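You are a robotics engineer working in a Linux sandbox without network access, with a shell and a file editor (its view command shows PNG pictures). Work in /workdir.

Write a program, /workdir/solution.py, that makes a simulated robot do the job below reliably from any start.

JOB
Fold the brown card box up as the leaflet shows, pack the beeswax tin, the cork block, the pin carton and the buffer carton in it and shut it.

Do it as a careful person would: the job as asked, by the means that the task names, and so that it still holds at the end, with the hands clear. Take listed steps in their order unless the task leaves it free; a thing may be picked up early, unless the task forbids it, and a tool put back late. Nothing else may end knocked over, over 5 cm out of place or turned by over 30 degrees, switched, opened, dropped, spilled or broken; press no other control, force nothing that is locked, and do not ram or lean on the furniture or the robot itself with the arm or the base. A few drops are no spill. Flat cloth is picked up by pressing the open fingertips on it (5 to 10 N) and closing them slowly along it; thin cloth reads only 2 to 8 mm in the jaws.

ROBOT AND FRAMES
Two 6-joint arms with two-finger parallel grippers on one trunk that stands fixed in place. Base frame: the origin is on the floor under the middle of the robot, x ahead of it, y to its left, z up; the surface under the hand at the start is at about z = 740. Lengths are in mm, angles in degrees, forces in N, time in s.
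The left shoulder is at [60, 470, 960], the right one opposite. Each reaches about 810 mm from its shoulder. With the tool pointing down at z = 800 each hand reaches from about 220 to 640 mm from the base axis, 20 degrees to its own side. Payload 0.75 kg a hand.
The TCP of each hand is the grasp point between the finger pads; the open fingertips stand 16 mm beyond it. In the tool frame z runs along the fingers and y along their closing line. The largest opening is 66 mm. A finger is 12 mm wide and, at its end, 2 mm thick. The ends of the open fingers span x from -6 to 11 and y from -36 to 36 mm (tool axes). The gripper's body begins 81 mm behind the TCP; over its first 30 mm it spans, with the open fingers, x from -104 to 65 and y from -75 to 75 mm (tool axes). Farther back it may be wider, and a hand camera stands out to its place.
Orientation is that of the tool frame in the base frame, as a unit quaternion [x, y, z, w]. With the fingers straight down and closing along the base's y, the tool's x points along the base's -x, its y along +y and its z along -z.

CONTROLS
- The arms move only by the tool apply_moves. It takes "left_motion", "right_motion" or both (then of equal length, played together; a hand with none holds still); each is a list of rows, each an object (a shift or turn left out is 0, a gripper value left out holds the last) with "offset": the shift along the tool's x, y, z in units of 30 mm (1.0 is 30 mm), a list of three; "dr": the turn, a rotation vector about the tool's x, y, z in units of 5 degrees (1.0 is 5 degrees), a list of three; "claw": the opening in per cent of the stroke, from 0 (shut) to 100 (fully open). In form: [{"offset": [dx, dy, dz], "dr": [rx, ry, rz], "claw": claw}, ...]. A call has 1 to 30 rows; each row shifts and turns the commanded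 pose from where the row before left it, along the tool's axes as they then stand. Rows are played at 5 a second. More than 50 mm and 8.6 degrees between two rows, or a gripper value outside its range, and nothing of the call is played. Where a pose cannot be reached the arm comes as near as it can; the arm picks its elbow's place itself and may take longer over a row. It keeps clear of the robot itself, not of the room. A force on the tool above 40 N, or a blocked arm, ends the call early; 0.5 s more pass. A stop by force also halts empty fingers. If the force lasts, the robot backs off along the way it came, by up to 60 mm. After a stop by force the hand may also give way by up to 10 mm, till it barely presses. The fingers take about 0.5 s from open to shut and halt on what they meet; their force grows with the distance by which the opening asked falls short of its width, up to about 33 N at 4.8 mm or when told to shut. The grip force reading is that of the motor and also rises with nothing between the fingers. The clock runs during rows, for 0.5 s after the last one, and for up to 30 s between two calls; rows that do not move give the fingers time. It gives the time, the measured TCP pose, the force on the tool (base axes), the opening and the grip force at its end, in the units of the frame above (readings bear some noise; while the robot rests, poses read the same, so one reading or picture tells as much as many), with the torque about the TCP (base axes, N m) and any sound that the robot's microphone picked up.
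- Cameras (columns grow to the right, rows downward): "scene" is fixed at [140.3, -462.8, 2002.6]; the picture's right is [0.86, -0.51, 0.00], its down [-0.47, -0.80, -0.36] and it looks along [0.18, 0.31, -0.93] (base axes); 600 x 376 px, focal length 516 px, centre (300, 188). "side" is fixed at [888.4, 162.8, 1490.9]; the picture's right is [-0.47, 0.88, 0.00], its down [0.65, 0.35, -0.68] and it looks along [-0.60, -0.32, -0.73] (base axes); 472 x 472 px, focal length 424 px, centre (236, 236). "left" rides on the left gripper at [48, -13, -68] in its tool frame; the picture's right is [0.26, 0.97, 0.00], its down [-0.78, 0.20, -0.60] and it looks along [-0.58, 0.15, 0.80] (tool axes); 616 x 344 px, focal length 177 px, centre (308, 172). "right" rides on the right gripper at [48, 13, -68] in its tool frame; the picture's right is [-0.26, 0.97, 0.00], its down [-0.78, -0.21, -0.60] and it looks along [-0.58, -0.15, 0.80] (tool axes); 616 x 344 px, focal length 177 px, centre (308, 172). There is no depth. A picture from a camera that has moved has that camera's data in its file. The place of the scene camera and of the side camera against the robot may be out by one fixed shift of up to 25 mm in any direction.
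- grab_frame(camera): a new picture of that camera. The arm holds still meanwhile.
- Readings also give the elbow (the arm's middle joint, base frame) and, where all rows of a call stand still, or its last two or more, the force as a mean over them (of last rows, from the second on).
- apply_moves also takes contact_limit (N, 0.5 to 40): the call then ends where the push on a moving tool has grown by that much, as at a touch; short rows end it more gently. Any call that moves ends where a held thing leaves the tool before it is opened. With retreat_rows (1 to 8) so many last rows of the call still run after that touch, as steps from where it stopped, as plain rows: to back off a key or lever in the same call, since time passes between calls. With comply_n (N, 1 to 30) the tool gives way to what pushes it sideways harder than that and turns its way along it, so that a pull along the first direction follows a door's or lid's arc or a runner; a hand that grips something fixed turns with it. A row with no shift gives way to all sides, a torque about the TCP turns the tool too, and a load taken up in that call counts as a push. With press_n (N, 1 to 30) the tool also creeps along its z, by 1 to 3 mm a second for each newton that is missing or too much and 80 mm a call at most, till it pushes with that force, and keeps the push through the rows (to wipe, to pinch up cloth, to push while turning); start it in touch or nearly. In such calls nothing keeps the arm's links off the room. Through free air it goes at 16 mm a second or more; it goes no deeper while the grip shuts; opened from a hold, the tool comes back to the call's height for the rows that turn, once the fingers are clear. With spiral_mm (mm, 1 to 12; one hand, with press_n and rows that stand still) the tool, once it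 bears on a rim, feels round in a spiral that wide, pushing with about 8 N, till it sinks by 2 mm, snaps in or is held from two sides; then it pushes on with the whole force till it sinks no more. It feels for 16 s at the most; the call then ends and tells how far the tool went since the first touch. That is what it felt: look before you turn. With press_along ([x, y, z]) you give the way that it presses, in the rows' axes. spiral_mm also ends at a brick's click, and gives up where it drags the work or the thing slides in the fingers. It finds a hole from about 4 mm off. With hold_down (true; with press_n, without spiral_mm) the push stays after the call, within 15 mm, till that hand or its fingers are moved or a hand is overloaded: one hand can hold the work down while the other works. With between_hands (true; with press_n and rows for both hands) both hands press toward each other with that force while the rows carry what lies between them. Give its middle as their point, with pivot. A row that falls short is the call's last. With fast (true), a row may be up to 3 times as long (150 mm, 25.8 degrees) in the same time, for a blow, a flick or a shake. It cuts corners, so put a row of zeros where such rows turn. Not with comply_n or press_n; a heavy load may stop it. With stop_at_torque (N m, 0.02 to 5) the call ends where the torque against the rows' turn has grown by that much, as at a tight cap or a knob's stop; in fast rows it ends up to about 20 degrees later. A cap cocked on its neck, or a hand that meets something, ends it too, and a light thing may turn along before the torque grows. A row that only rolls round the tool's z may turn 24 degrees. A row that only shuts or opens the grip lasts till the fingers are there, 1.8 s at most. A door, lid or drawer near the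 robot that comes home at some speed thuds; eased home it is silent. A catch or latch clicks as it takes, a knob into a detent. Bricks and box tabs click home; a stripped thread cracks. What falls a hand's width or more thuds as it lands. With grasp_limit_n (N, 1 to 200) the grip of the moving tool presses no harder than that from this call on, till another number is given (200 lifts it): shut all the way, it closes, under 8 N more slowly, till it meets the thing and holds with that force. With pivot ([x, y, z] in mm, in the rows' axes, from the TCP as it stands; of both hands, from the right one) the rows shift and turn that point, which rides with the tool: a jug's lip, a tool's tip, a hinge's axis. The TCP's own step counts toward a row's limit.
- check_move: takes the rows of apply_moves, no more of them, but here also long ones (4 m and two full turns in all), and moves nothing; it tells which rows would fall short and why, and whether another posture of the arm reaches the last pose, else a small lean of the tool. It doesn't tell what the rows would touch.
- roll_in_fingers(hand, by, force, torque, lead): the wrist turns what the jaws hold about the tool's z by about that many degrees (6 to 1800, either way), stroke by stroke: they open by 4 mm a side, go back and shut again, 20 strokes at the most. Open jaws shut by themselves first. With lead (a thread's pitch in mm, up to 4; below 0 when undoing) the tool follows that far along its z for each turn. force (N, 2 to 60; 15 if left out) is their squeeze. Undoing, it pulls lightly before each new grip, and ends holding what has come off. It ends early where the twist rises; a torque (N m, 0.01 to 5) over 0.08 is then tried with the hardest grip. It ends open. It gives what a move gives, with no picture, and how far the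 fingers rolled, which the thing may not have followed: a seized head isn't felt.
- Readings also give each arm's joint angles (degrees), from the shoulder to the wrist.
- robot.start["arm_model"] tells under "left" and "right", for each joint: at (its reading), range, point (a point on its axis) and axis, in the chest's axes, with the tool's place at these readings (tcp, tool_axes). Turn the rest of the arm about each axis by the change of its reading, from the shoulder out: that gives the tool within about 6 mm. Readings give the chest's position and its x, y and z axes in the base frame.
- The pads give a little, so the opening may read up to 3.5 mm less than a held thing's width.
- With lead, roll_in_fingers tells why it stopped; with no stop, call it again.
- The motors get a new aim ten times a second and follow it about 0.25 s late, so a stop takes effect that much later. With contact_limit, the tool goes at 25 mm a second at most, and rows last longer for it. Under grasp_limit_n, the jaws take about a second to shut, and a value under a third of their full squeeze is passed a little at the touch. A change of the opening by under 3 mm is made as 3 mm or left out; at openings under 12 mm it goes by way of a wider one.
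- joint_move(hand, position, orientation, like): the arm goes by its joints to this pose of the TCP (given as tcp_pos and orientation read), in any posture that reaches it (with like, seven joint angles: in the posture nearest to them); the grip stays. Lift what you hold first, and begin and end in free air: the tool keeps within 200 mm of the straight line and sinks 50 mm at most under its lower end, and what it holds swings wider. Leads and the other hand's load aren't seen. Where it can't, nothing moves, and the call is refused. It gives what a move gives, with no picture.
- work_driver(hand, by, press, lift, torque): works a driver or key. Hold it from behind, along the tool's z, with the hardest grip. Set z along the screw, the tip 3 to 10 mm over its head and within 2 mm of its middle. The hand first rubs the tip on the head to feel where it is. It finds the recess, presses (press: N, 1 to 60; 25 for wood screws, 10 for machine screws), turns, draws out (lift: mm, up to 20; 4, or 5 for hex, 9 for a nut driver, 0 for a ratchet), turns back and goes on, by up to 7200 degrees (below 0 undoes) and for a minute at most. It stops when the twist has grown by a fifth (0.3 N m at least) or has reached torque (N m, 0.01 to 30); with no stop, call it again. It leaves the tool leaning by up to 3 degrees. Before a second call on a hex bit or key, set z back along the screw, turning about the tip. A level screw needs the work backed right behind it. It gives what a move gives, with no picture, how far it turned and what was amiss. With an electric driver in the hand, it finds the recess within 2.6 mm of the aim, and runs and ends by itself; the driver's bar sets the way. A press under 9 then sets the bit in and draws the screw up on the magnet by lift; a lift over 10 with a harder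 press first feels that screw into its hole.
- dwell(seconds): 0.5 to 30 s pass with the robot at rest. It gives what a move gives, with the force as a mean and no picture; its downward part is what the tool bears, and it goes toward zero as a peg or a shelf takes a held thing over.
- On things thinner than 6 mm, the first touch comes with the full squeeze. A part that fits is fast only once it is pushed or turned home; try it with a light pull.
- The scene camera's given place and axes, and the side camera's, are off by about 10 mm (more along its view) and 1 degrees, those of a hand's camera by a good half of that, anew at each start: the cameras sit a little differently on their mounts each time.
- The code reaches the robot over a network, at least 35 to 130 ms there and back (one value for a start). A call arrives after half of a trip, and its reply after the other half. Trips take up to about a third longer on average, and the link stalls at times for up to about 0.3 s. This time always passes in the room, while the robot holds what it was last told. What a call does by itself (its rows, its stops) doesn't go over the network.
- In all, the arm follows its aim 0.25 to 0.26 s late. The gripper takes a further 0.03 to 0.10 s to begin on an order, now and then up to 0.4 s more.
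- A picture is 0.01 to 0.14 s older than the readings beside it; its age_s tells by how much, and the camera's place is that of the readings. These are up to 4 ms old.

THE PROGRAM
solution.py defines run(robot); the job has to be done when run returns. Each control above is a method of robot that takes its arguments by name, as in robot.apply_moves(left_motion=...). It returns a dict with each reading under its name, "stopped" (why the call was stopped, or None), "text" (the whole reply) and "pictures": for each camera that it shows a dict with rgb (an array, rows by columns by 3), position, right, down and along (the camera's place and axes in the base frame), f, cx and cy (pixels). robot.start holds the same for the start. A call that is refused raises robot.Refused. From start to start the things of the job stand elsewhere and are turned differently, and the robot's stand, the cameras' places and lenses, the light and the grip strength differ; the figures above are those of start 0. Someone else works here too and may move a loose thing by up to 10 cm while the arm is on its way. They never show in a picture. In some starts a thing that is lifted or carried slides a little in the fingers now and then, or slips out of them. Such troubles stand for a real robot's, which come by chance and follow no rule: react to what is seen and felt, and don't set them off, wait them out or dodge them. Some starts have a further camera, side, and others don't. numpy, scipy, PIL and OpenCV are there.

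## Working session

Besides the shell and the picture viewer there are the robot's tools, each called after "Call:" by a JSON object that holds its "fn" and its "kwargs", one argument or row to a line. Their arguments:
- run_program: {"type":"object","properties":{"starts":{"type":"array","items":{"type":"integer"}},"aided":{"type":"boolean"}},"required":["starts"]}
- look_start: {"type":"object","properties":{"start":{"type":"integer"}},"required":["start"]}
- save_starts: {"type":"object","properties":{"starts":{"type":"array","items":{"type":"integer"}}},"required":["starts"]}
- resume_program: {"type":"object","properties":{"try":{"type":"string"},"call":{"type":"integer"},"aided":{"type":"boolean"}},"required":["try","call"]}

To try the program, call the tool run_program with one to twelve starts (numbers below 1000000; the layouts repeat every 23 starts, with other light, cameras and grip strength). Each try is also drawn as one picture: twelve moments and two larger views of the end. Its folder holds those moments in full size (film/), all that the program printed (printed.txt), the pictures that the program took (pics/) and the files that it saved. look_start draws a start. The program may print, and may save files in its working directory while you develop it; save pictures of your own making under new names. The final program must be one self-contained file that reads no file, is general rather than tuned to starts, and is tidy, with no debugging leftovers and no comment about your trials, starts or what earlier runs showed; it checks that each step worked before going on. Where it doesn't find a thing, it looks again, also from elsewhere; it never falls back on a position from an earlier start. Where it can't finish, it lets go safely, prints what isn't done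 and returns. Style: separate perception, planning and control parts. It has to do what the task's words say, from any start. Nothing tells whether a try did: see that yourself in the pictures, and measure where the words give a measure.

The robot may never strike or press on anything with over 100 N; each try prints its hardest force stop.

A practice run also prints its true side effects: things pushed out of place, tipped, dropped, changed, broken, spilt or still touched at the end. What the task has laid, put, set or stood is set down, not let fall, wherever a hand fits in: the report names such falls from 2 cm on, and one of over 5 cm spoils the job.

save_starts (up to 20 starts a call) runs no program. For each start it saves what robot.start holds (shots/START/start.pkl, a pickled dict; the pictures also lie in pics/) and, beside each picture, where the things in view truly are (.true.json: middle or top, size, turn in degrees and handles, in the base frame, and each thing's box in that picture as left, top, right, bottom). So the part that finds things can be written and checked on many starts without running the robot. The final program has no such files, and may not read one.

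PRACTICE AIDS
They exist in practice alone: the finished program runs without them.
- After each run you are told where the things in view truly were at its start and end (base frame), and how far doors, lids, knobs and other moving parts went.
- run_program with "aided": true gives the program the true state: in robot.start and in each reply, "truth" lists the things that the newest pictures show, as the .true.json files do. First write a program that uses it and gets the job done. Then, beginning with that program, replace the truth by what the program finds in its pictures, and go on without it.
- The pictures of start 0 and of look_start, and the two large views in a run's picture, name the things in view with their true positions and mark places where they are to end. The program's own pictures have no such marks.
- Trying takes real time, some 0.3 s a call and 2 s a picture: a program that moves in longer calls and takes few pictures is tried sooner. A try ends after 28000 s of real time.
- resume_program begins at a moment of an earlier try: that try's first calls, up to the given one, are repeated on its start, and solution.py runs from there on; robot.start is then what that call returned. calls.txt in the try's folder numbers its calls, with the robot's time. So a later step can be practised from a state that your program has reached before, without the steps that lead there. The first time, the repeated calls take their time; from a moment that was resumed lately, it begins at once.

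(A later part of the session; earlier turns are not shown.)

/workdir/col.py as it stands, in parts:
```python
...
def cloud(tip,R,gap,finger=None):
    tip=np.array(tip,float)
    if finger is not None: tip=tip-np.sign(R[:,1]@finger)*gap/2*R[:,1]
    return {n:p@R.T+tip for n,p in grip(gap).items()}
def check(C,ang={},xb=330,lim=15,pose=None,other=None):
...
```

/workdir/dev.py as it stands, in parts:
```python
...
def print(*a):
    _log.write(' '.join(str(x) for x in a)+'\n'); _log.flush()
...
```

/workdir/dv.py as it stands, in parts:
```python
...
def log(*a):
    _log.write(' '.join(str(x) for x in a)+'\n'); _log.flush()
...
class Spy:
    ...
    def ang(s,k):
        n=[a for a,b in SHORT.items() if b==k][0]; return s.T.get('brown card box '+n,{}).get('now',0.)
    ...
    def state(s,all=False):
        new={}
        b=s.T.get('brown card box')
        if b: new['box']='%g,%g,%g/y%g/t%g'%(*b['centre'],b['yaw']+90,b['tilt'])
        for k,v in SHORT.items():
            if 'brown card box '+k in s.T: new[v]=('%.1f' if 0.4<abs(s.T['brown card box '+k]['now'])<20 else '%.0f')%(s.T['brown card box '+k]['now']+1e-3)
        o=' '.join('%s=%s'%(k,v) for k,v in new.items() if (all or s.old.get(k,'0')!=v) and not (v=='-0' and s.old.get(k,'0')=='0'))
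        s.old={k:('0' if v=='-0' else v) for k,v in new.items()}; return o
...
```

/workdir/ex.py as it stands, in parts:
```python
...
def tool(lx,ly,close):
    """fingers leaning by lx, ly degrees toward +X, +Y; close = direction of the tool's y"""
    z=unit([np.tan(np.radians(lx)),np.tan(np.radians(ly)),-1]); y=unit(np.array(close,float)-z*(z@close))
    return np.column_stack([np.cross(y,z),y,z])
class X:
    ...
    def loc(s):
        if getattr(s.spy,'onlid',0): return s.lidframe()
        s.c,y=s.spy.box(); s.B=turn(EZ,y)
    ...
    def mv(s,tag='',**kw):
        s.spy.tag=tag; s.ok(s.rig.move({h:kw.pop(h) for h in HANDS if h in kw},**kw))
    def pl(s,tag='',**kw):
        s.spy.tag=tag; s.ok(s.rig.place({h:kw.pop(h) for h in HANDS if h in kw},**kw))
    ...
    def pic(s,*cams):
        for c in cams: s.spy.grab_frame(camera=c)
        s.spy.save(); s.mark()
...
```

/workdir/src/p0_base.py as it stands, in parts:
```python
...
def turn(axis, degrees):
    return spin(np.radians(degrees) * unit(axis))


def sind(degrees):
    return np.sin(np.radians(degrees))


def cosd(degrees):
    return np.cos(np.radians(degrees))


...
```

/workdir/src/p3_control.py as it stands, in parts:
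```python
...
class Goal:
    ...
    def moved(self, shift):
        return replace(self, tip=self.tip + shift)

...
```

```bash
cd /workdir; ./L | grep -v '^#[0-9]*   |  $' | cut -c1-190
```

```text
box=344,-72,744/y9/t1 LS=88 RS=89 LFE=90 RFE=90 LBE=85 RBE=88 FW=89 WT=80 IW=99 BW=47 LID=0.8 FLAP=58 LW=100 RW=93
#283 down R(201,-60,99) e(-1.4,0.1,-1.7) P(1,1,-1)   | box=344,-72,743/y9/t1 FLAP=60 
#284 raise R(110,-56,148) e(-3.9,1.1,-3.8) P(-4,-3,2)   | box=343,-73,742/y8/t1 LBE=89 BW=79 LID=5.0 FLAP=72 
#285 raise R(43,-59,146) e(-2.2,-0.3,-2.2) P(-4,-3,-0)   | box=342,-73,742/y8/t1 LBE=90 BW=91 LID=18.3 FLAP=65 
#286 open L(10,104,22) e(1.7,-4.6,-1.8) P(-0,1,-0) w24  | box=335,-73,741/y7/t0 LID=15.4 
#287 leave L(-52,126,83) e(0.4,-0.6,-1.1) P(0,5,1) w24  | RBE=90 LID=15.3 
#288 lid125 R(30,-57,137) e(0.2,0.5,1.9) P(-1,-2,-2)   | LID=26 FLAP=62 
#289 wall L(-54,56,56) e(-0.3,1.0,-1.5) P(0,-2,-0)   |  
#290  pic side |  
#291  pic left |  
#292 sink L(-54,53,53) e(-0.1,-1.7,2.8) P(1,-3,-4)   | LID=27 
#293 sink L(-54,53,53) e(-0.1,-1.8,5.7) P(1,-2,-5)   |  
dz 2.7107482155649905
#294 press L(-55,59,51) e(-1.4,3.7,-1.9) P(-1,6,-3)   |  
#295 lid142 R(-2,-57,110) e(-2.6,1.5,-2.1) P(-1,-1,-2)   | box=331,-72,741/y5/t0 LID=48 
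#296  pic side | box=331,-72,742/y5/t0 
#297 bend L(-57,60,44) e(8.5,11.7,-7.7) P(-1,2,2)  R(1,-52,118) e(-3.2,2.1,-0.7) P(0,0,1)   | box=339,-75,741/y-2/t0 LS=89 LID=44 
#298 lid150 L(-67,57,45) e(8.3,11.9,-7.1) P(-1,3,2)  R(-14,-54,97) e(-2.5,-0.1,-2.7) P(0,-0,-3)   | box=345,-79,741/y-7/t0 LID=57 FLAP=59 
#299  pic side |  
#300 lid156 L(-67,59,47) e(9.3,13.5,-5.0) P(-1,3,1)  R(-19,-54,85) e(-3.2,-0.6,-3.4) P(1,-0,-3)   | box=345,-81,741/y-8/t0 LID=63 
#301 lid162 L(-71,59,46) e(7.8,14.0,-5.6) P(-1,2,0)  R(-21,-57,76) e(-1.4,-0.9,-3.1) P(-1,-1,-3)   | box=346,-82,741/y-9/t0 LID=69 FLAP=56 
#302 lid166 L(-71,59,46) e(7.8,14.0,-5.6) P(-1,1,-1)  R(-23,-58,71) e(-2.8,-0.6,-1.8) P(0,1,0)   | LID=73 FLAP=55 
#303 lid170 L(-71,59,46) e(7.5,14.0,-5.7) P(-1,2,1)  R(-24,-57,66) e(-2.3,0.9,0.1) P(0,0,0)   | LID=76 
#304  pic side |  
#305 ease L(-103,39,99) e(1.4,0.7,6.2) P(-1,0,2)   | LID=77 
#306  pic side |  
#307 lid180 R(-25,-57,51) e(-1.5,1.5,2.1) P(4,8,-16)   | box=347,-82,741/y-9/t0 FW=90 BW=90 LID=87 FLAP=12.0 
#308  pic side |  
#309 up R(-18,-55,122) e(1.9,1.8,2.9) P(-0,-0,1)   | box=344,-83,741/y-10/t0 RBE=89 FW=89 BW=78 LID=62 FLAP=41 
#310   | RBE=88 BW=76 LID=61 FLAP=43 
#311  pic side |  
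```

```bash
cd /workdir; ls runs/060*/pics | head -30; cat mont.py; python3 mont.py 060 3 2.2 '*side.png@130,120,330,320'
```

```text
337_right.json
337_right.png
345_side.json
345_side.png
346_left.json
346_left.png
351_side.json
351_side.png
354_side.json
354_side.png
359_side.json
359_side.png
361_side.json
361_side.png
363_side.json
363_side.png
367_side.json
367_side.png
import sys,cv2,glob,numpy as np
# usage: mont.py run out cols scale name... ; name = prefix of pic e.g. 003_right or index list
run=sorted(glob.glob('runs/%s*'%sys.argv[1]))[-1]; cols=int(sys.argv[2]); sc=float(sys.argv[3])
fs=[]
for n in sys.argv[4:]:
    crop=None
    if '@' in n: n,c=n.split('@'); crop=[int(v) for v in c.split(',')]
    for f in sorted(glob.glob(f'{run}/pics/{n}*.png')+glob.glob(f'{run}/{n}*.png')): fs.append((f,crop))
ims=[]
for f,crop in fs:
    im=cv2.imread(f)
    if crop: im=im[crop[1]:crop[3],crop[0]:crop[2]]
    im=cv2.resize(im,None,fx=sc,fy=sc,interpolation=cv2.INTER_CUBIC if sc>1 else cv2.INTER_AREA)
    cv2.putText(im,f.split('/')[-1][:-4],(3,14),0,0.5,(0,0,255),1); ims.append(im)
h=max(i.shape[0] for i in ims); w=max(i.shape[1] for i in ims)
ims=[cv2.copyMakeBorder(i,0,h-i.shape[0],0,w-i.shape[1],0) for i in ims]
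while len(ims)%cols: ims.append(np.zeros_like(ims[0]))
cv2.imwrite('v/a.png',np.vstack([np.hstack(ims[i:i+cols]) for i in range(0,len(ims),cols)])); print(len(fs),'pics')Traceback (most recent call last):
  File "/workdir/mont.py", line 15, in <module>
    h=max(i.shape[0] for i in ims); w=max(i.shape[1] for i in ims)
ValueError: max() iterable argument is empty
```

View /workdir/v/a.png

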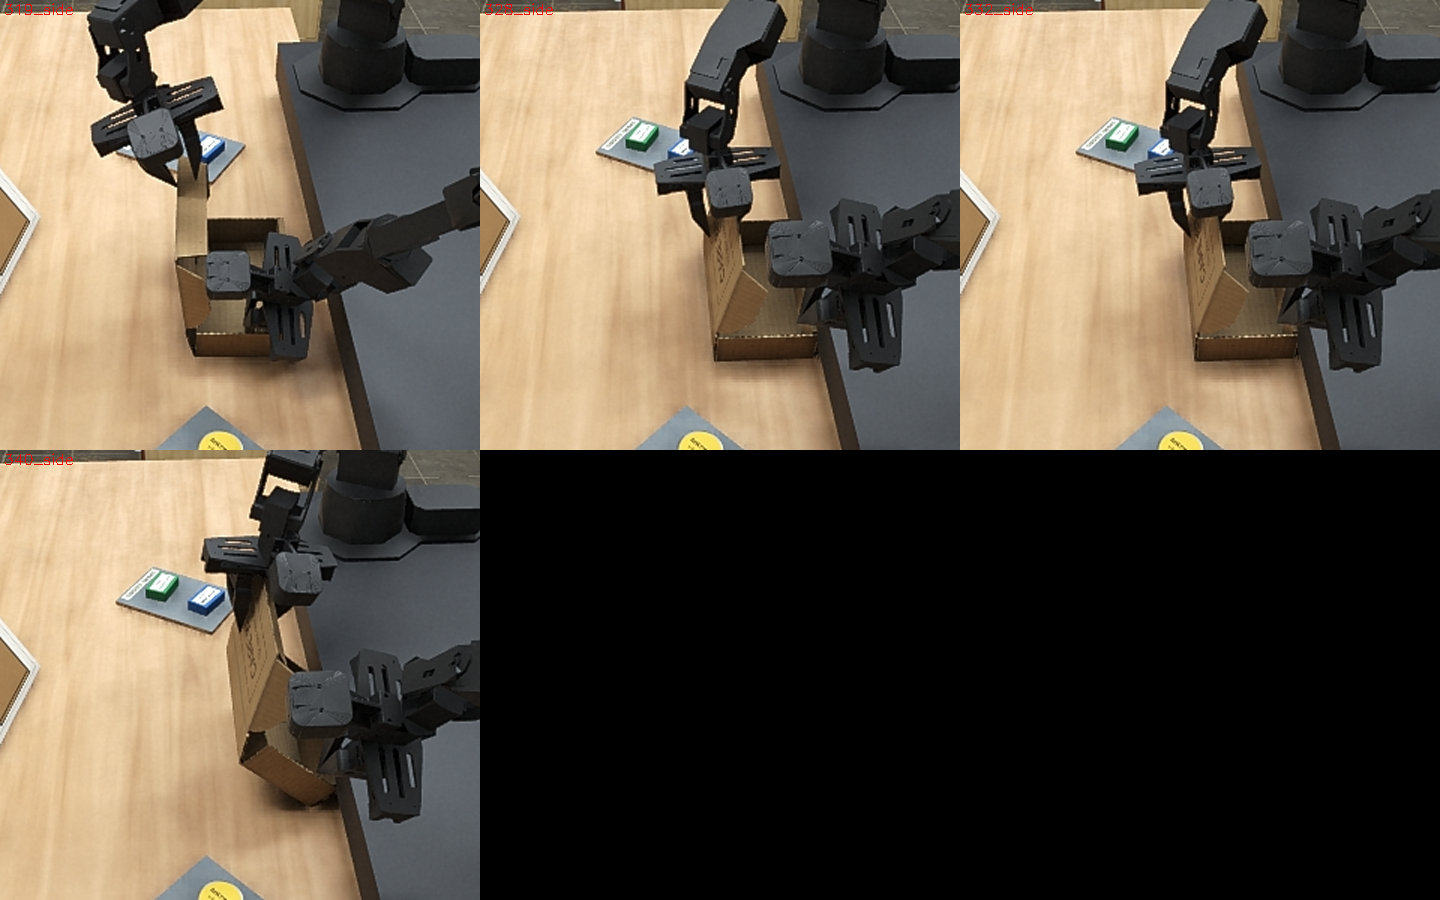

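```bash
cd /workdir; python3 mont.py 060 3 1.6 '345_side@150,110,400,370' '351_side@150,110,400,370' '354_side@150,110,400,370' '346_left@150,0,450,300'  '359_side@150,110,400,370' '361_side@150,110,400,370'
```

```text
6 pics
```

View /workdir/v/a.png

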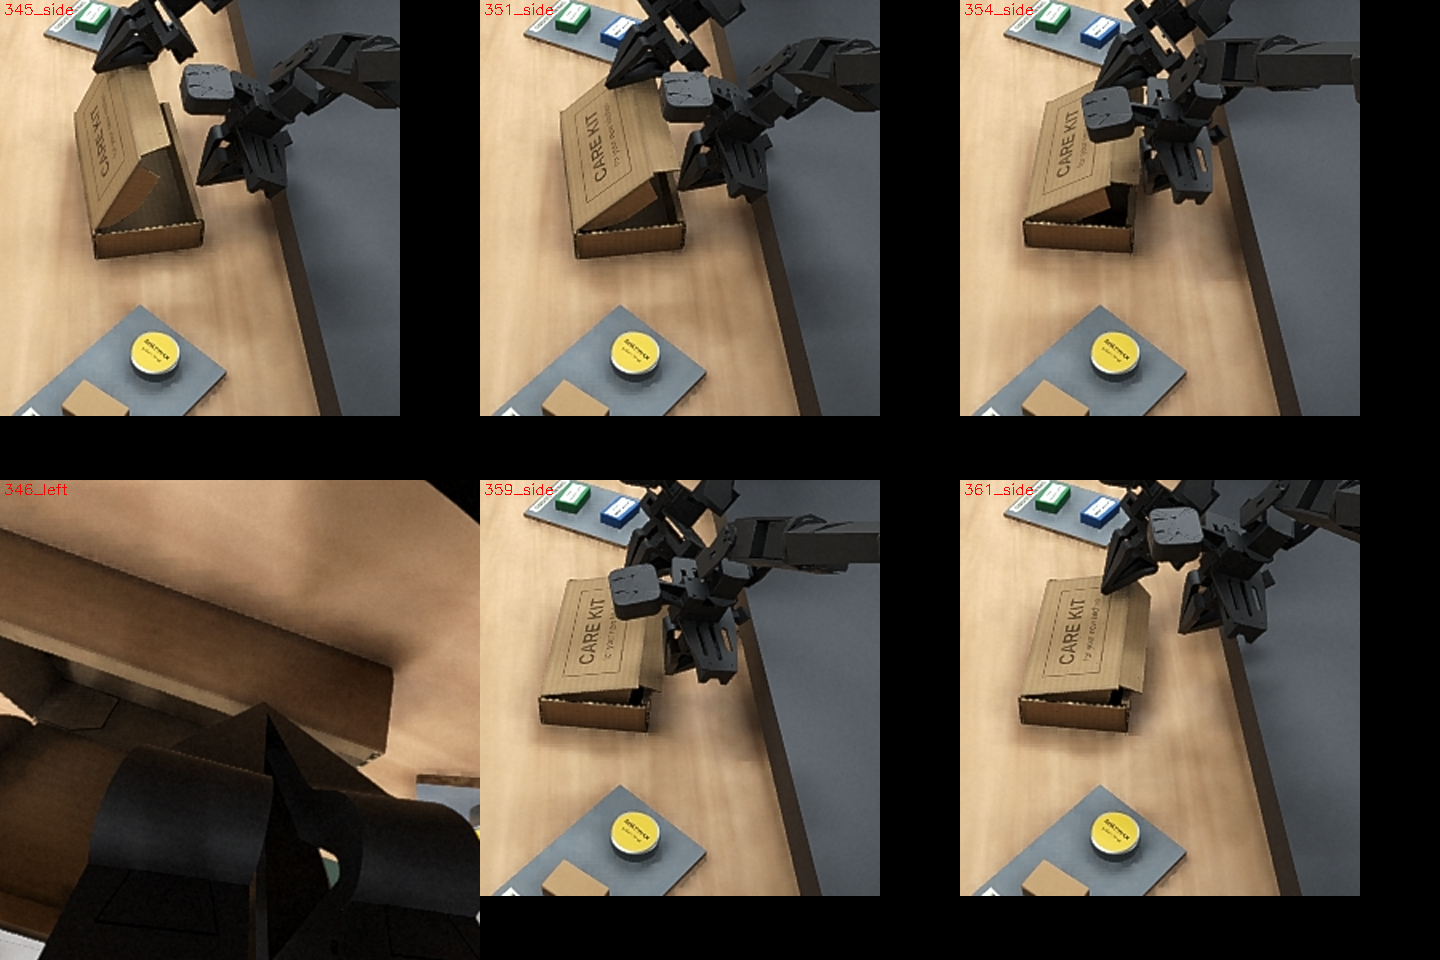

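```bash
cd /workdir; cat >> ex.py <<'E'
    def shut7(s,h,Y=30,Yw=-5,d=50):
        sg=SIGN[h]; o=OTHER[h]; s.loc(); P=vec(61.5,sg*Y,1.5); u=lambda t:vec(cosd(t),0,sind(t)); b0=s.spy.ang('BW'); b=s.rig[o]; a=s.rig[h]
        def at(t,out=0):
            H=P+43.2*u(min(t,90))+114*u(t); R=tool(np.interp(t,[50,65,80,100],[18,33,48,54]),0,EY)
            F=np.interp(t,[b0,55,78,120,150],[0,1,4,4,2.5])*u(np.interp(t,[55,78,115,160],[-150,-116,-98,-95]))
            return s.g(H+20*R[:,2]-11.3*R[:,0]+out*EX,R,0,F)
        s.pl('down',within=6,**{h:[at(b0,24).moved(60*EZ),at(b0,16)]})
        s.mv('raise',step=12,**{h:[at(t) for t in np.linspace(b0,80,8)]}); s.mv('raise',step=12,**{h:[at(t) for t in np.linspace(80,116,8)]})
        g=b.goal; s.mv('open',rest=2,**{o:replace(g,gap=24)}); g=b.goal
        s.pl('leave',within=9,**{o:[g.moved(s.B@vec(-28,0,36)),g.moved(s.B@vec(-50,-sg*120,50))]})
        s.mv('lid155',step=8,**{h:[at(t) for t in np.linspace(116,155,8)]}); s.pic('side'); s.loc()
        def on(g,d,l=-5,ly=35,N=None):
            R=turn(EX,-sg*ly)@tool(l,0,EY); n=u(90-g); N=0.15/d*1000 if N is None else N
            return s.g(P+43.2*EZ+d*u(180-g)+1.5*n+(5.5*abs(R[:,0]@n)+2*abs(R[:,1]@n))*n,R,0,-N*u(90-g/2))
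        s.mv('slide',step=8,**{h:[on(25,92,40,5),on(25,70,15,20),on(25,d)]}); s.pic('side'); s.loc()
        def w(X,z=54,F=0):
            R=turn(EX,sg*25)@tool(16,0,EY); return s.g(vec(X,-sg*Yw,z)+5.5*R[:,0],R,0,(F,0,0))
        s.pl('wall',within=2,**{o:[w(-85,90).moved(s.B@(-sg*100*EY)),w(-85,70),w(-80)]}); s.pic('side',o)
        s.mv('bend',step=4,**{o:w(-64,F=2)}); s.mv('bend',step=4,**{o:w(-50,F=4),h:on(25,d,N=5)}); s.pic('side')
        s.mv('land',step=4,**{o:w(-50,F=4),h:on(18,d,N=9)}); s.mv('land',step=4,**{o:w(-48,F=5),h:on(14,d,N=15)});  s.pic('side')
        s.mv('push',step=4,**{o:w(-46,F=8),h:on(10,d,N=15)}); s.pic('side')
        s.mv('ease',step=8,**{o:[w(-56),w(-80,60),w(-85,100)]})
        s.mv('press',step=5,**{h:on(0,d,N=18)},rest=2); s.pic('side')
        s.mv('up',**{h:[on(0,d,N=0),on(0,d,N=0).moved(70*EZ)]}); s.spy.dwell(seconds=30); s.pic('side')
E
cat > t3.py <<'E'
from col import *
for l,ly,lw in((-5,35,25),(5,35,25),(-5,30,20)):
    D=cloud((15,-30,69),turn(EX,ly)@tool(l,0,EY),0); W=cloud((-53,-5,54),turn(EX,-lw)@tool(16,0,EY),0)
    A=dict(LS=90,RS=90,LFE=90,RFE=90,LBE=90,RBE=90,FW=90,WT=80,IW=99,BW=90,LID=65,FLAP=100,LW=100,RW=100)
    print(check(D,A,340,other=W,lim=20)); print('   ',check(W,A,340))
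E
python3 t3.py
cat > solution.py <<'E'
import sys; sys.path.insert(0,'/workdir')
from ex import *
def run(robot):
    x=X(robot,282,'058'); log(x.spy.state(True)); x.shut7('right')
E
```

```text
f+/LID -1, f-/LID -1, body/HAND 27, cam/HAND 29
    f+/FW 7, f+/WT 5, f+/IW 6, f+/LID 6, f+/FLAP -1, f-/FW 8, f-/WT 6, f-/IW 7, f-/LID 6, f-/FLAP -1, body/LID 13, cam/PLAT 18
f+/LID -1, f-/LID -1, f+/HAND 29, body/HAND 12, cam/HAND 25
    f+/FW 7, f+/WT 5, f+/IW 6, f+/LID 6, f+/FLAP -1, f-/FW 8, f-/WT 6, f-/IW 7, f-/LID 6, f-/FLAP -1, body/LID 13, cam/PLAT 18
f+/LID -1, f-/LID -1, body/HAND 21, cam/HAND 11
    f+/FW 7, f+/WT 5, f+/IW 6, f+/LID 6, f+/FLAP -1, f-/FW 8, f-/WT 6, f-/IW 7, f-/LID 6, f-/FLAP -1, cam/PLAT 19
```

Call:
{"fn": "resume_program", "kwargs": {
  "try": "058_start18",
  "call": 282,
  "aided": true
}}

```text
start 18: the program ran to its end; ended at 908 s after 28 calls; force stops 0; side effects: care box front is still touched; care box lid is still touched; picture: runs/061_start18/film.png
truly, at the start (base frame, mm): brown card box middle [319.0, -54.0, 741.0], turned -85.0 degrees; beeswax tin middle [325.0, 183.0, 758.0], turned 134.0 degrees; brown card box inside top [321.0, -54.0, 743.0], turned -85.0 degrees; cork block middle [385.0, 240.0, 758.0], turned 142.0 degrees; pin carton middle [312.0, -390.0, 758.0], turned 54.0 degrees; buffer carton middle [384.0, -433.0, 758.0], turned 65.0 degrees; brown card box left side middle [308.0, 74.0, 741.0], turned to 0.0 degrees (shut 90.0, open 0.0); brown card box left back ear middle [391.0, 80.0, 741.0], turned to 0.0 degrees (shut 90.0, open 0.0); brown card box left front ear middle [223.0, 67.0, 741.0], turned to -0.0 degrees (shut 90.0, open 0.0); finish goods board middle [360.0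, 216.0, 744.0], turned 134.0 degrees; brown card box right side middle [330.0, -182.0, 741.0], turned to 0.0 degrees (shut 90.0, open 0.0); brown card box left lid wing middle [473.0, 77.0, 741.0], turned to 0.0 degrees (shut 90.0, open 0.0); brown card box back wall middle [402.0, -47.0, 741.0], turned to -0.0 degrees (shut 90.0, open 0.0); brown card box right back ear middle [412.0, -174.0, 741.0], turned to 0.0 degrees (shut 90.0, open 0.0); brown card box right front ear middle [245.0, -188.0, 741.0], turned to -0.0 degrees (shut 90.0, open 0.0); brown card box front wall middle [236.0, -61.0, 741.0], turned to -0.0 degrees (shut 90.0, open 0.0)
truly, at the end (base frame, mm): brown card box middle [238.0, -100.0, 741.0], turned -90.0 degrees; beeswax tin middle [325.0, 183.0, 758.0], turned 134.0 degrees; brown card box inside top [239.0, -100.0, 743.0], turned -90.0 degrees; cork block middle [385.0, 240.0, 758.0], turned 142.0 degrees; pin carton middle [312.0, -390.0, 758.0], turned 54.0 degrees; buffer carton middle [384.0, -433.0, 758.0], turned 65.0 degrees; brown card box lid flap middle [250.0, -100.0, 892.0], turned to -9.9 degrees (shut 90.0, open 0.0); brown card box lid middle [287.0, -100.0, 828.0], turned to 58.0 degrees (shut 90.0, open 0.0); brown card box right lid wing middle [272.0, -201.0, 822.0], turned to 90.7 degrees (shut 90.0, open 0.0); brown card box back wall middle [308.0, -100.0, 761.0], turned to 64.6 degrees (shut 90.0, open 0.0); brown card box right back ear middle [296.0, -182.0, 763.0], turned to 88.7 degrees (shut 90.0, open 0.0); brown card box wall top middle [179.0, -100.0, 785.0], turned to 79.9 degrees (shut 90.0, open 0.0); brown card box left lid wing middle [272.0, 0.0, 822.0], turned to 97.9 degrees (shut 90.0, open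 0.0); brown card box right side middle [238.0, -207.0, 763.0], turned to 88.8 degrees (shut 90.0, open 0.0); brown card box inner wall middle [183.0, -100.0, 765.0], turned to 99.0 degrees (shut 90.0, open 0.0); brown card box right front ear middle [179.0, -179.0, 764.0], turned to 89.5 degrees (shut 90.0, open 0.0)
truly, parts that move: brown card box left side turns from 90 (shut) to 0 (open) degrees: 0 at the start, 0 to 88.5 on the way, 88.5 at the end; brown card box left back ear turns from 90 (shut) to 0 (open) degrees: 0 at the start, 0 to 90.3 on the way, 90.3 at the end; brown card box left front ear turns from 90 (shut) to 0 (open) degrees: -0 at the start, -0 to -0 on the way, -0 at the end; brown card box right side turns from 90 (shut) to 0 (open) degrees: 0 at the start, 0 to 88.8 on the way, 88.8 at the end; brown card box left lid wing turns from 90 (shut) to 0 (open) degrees: 0 at the start, 0 to 99.8 on the way, 97.9 at the end; brown card box back wall turns from 90 (shut) to 0 (open) degrees: -0 at the start, -0 to 90.6 on the way, 64.6 at the end; brown card box right back ear turns from 90 (shut) to 0 (open) degrees: 0 at the start, 0 to 90.3 on the way, 88.7 at the end; brown card box right front ear turns from 90 (shut) to 0 (open) degrees: -0 at the start, -0 to 89.5 on the way, 89.5 at the end
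```

```bash
cd /workdir; ./L | grep -v '^#[0-9]*   |  $' | cut -c1-190
```

```text
box=344,-72,744/y9/t1 LS=88 RS=89 LFE=90 RFE=90 LBE=85 RBE=88 FW=89 WT=80 IW=99 BW=47 LID=0.8 FLAP=58 LW=100 RW=93
#283 down R(201,-30,100) e(-1.3,-0.3,-0.3) P(-8,-4,0)   | box=344,-72,743/y9/t1 LID=0.9 FLAP=60 
#284 raise R(108,-29,147) e(-4.5,1.3,-4.2) P(-3,-3,1)   | box=343,-72,742/y9/t1 LBE=88 BW=79 LID=5.0 FLAP=75 
#285 raise R(36,-29,142) e(-1.1,-0.0,-2.9) P(-4,-4,-0)   | box=342,-73,742/y8/t1 LBE=90 BW=91 LID=23 FLAP=62 
#286 open L(12,106,22) e(1.4,-3.6,-2.1) P(0,-2,-1) w24  | box=335,-74,741/y8/t0 LID=21 
#287 leave L(-38,224,72) e(3.0,-4.9,-1.6) P(0,3,3) w24  | box=334,-74,741/y8/t0 RBE=90 
#288 lid155 R(-10,-28,88) e(-1.9,2.1,-2.4) P(-1,-0,-2)   | box=334,-74,742/y7/t0 LID=61 
#289  pic side | box=334,-74,741/y7/t0 
#290 slide R(92,-7,67) e(-2.4,0.2,-3.2) P(2,1,-2)   | box=261,-93,741/y-1/t0 LBE=86 RBE=89 BW=56 LID=41 FLAP=82 
#291  pic side | box=260,-93,741/y-1/t0 
#292 wall L(-62,129,87) e(23.4,134.7,33.9) P(-2,-5,-1) w4  |  
#293  L(-63,129,86) e(22.4,134.3,33.8) P(-1,-4,-1)   |  
#294  L(-63,128,86) e(22.4,133.8,33.7) P(-1,-5,-4)   |  
#295  pic side |  
#296  pic left |  
#297 bend L(-63,128,86) e(6.3,133.8,33.4) P(-2,-5,-3)   |  
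#298 bend L(-19,142,87) e(13.0,135.6,34.5) P(-0,1,2)  R(42,-21,68) e(1.1,-2.1,-1.9) P(-4,-3,0)   | box=237,-104,741/y0/t0 LS=89 RBE=90 BW=91 LID=48 FLAP=62 
#299  pic side |  
#300 land L(-20,141,87) e(13.1,135.5,34.8) P(-1,2,2)  R(39,-23,62) e(2.5,-2.9,-1.6) P(-3,3,-11)   | box=238,-103,741/y0/t0 RBE=89 BW=89 LID=58 FLAP=60 
#301 land L(-12,143,90) e(19.5,138.1,37.6) P(-1,2,2)  R(42,-23,61) e(6.5,-3.1,0.3) P(-5,2,-17)   | BW=84 LID=66 FLAP=51 
#302  pic side |  
#303 push L(10,149,99) e(38.9,144.2,46.0) P(-1,4,2)  R(42,-24,60) e(8.2,-3.3,3.4) P(-4,6,-22)   | box=238,-103,742/y0/t0 BW=83 LID=68 FLAP=47 
#304  pic side |  
#305 ease L(-108,93,127) e(-39.2,87.5,28.2) P(0,-0,2)   | LBE=89 FLAP=46 RW=92 
#306 press R(33,-24,43) e(2.6,-4.0,-5.1) P(-2,-2,-14)   | box=241,-103,741/y0/t0 LBE=90 RBE=90 BW=88 LID=91 FLAP=-61 RW=91 
#307  pic side |  
#308 up R(34,-22,118) e(1.2,1.4,0.7) P(-0,-0,2)   | box=238,-100,741/y0/t0 RBE=89 BW=67 LID=58 FLAP=-10.2 LW=98 
#309   | BW=65 FLAP=-9.9 
#310  pic side |  
```

```bash
cd /workdir; ls; ls src; wc src/* ex.py dv.py col.py; cat src/p0_base.py; cat src/p1_model.py
```

```text
L
__pycache__
an1.py
an2.py
an3.py
an4.py
an5.py
avg.npy
avg.py
col.py
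dev.py
dv.py
ex.py
geo0.py
kin.py
mont.py
pics
rect.py
runs
shots
solution.py
src
start0
t1.py
t2.py
t3.py
v
__pycache__
p0_base.py
p1_model.py
p3_control.py
      0       0       0 src/__pycache__
     49     108     954 src/p0_base.py
     58     336    2436 src/p1_model.py
    290    1450   12592 src/p3_control.py
    476    1436   34388 ex.py
     54     306    3942 dv.py
     49     160    2885 col.py
    976    3796   57197 total
import re
from dataclasses import dataclass, field, replace

import cv2
import numpy as np
from scipy.spatial.transform import Rotation

HANDS = ("left", "right")
SIGN = {"left": 1, "right": -1}
OTHER = {"left": "right", "right": "left"}
EX, EY, EZ = np.eye(3)


class Failed(Exception):
    """A step could not be done."""


def vec(*values):
    return np.array(values, float)


def unit(v):
    v = np.asarray(v, float)
    return v / np.linalg.norm(v)


def spin(rotvec):
    """Rotation matrix of a rotation vector (radians)."""
    return cv2.Rodrigues(np.asarray(rotvec, float))[0]


def rotvec_of(matrix):
    return Rotation.from_matrix(matrix).as_rotvec()


def turn(axis, degrees):
    return spin(np.radians(degrees) * unit(axis))


def sind(degrees):
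    return np.sin(np.radians(degrees))


def cosd(degrees):
    return np.cos(np.radians(degrees))


def wrap(degrees, period=360.0):
    return (degrees + period / 2) % period - period / 2
from p0_base import *

# ----------------------------------------------------------------------------
# The box. Its frame lies on the table under the middle of the base, with X
# toward the lid, Y to the left and Z up.
# ----------------------------------------------------------------------------

CARD = 3.0


@dataclass
class Panel:
    parent: str
    hinge: np.ndarray       # a point on its crease
    out: np.ndarray         # from the crease toward the free edge, when flat
    outline: np.ndarray


def make_panels():
    panels = {}

    def add(name, parent, hinge, out, outline):
        panels[name] = Panel(parent, vec(*hinge, CARD / 2), out, np.array(outline, float))

    def strip(x0, y0, x1, y1):
        return [(x0, -y0), (x1, -y1), (x1, y1), (x0, y0)]

    add("base", "", (0, 0), EX, strip(-61.5, 106.5, 61.5, 106.5))
    add("front wall", "base", (-61.5, 0), -EX, strip(-61.5, 105.5, -104.6, 105.5))
    add("wall top", "front wall", (-104.6, 0), -EX, strip(-104.6, 104, -111.1, 104))
    add("inner wall", "wall top", (-111.1, 0), -EX, strip(-111.1, 103.5, -150.5, 100))
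    add("back wall", "base", (61.5, 0), EX, strip(61.5, 105, 104.7, 105))
    add("lid", "back wall", (104.7, 0), EX, strip(104.7, 102, 217.5, 102))
    add("flap", "lid", (217.5, 0), EX, strip(217.5, 96, 252.5, 85.5))
    for hand, s in SIGN.items():
        side, flip = hand + " side", vec(1, s)
        add(side, "base", (0, s * 106.5), s * EY, flip * [
            (-58.3, 106.5), (58.3, 106.5), (58.3, 149.7), (-58.3, 149.7)])
        add(hand + " front ear", side, (-58.3, s * 128), -EX, flip * [
            (-58.3, 109.5), (-58.3, 147.6), (-94, 147.6), (-112.5, 138), (-112.5, 109.5)])
        add(hand + " back ear", side, (58.3, s * 128), EX, flip * [
            (58.3, 110), (58.3, 147.6), (90, 147.6), (109, 137.5), (109, 110)])
        add(hand + " wing", "lid", (160, s * 102), s * EY, flip * [
            (110, 102), (119, 117.5), (150, 137), (198, 137), (211, 102)])
    return panels


PANELS = make_panels()


def panel_frames(angles):
    """Turn and shift that carry each panel from the flat blank to its folded place."""
    frames = {"": (np.eye(3), np.zeros(3))}
    for name, panel in PANELS.items():
        rot, shift = frames[panel.parent]
        fold = turn(np.cross(panel.out, EZ), angles.get(name, 0.0))
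        frames[name] = rot @ fold, shift + rot @ (panel.hinge - fold @ panel.hinge)
    return frameswc: src/__pycache__: Is a directory
```

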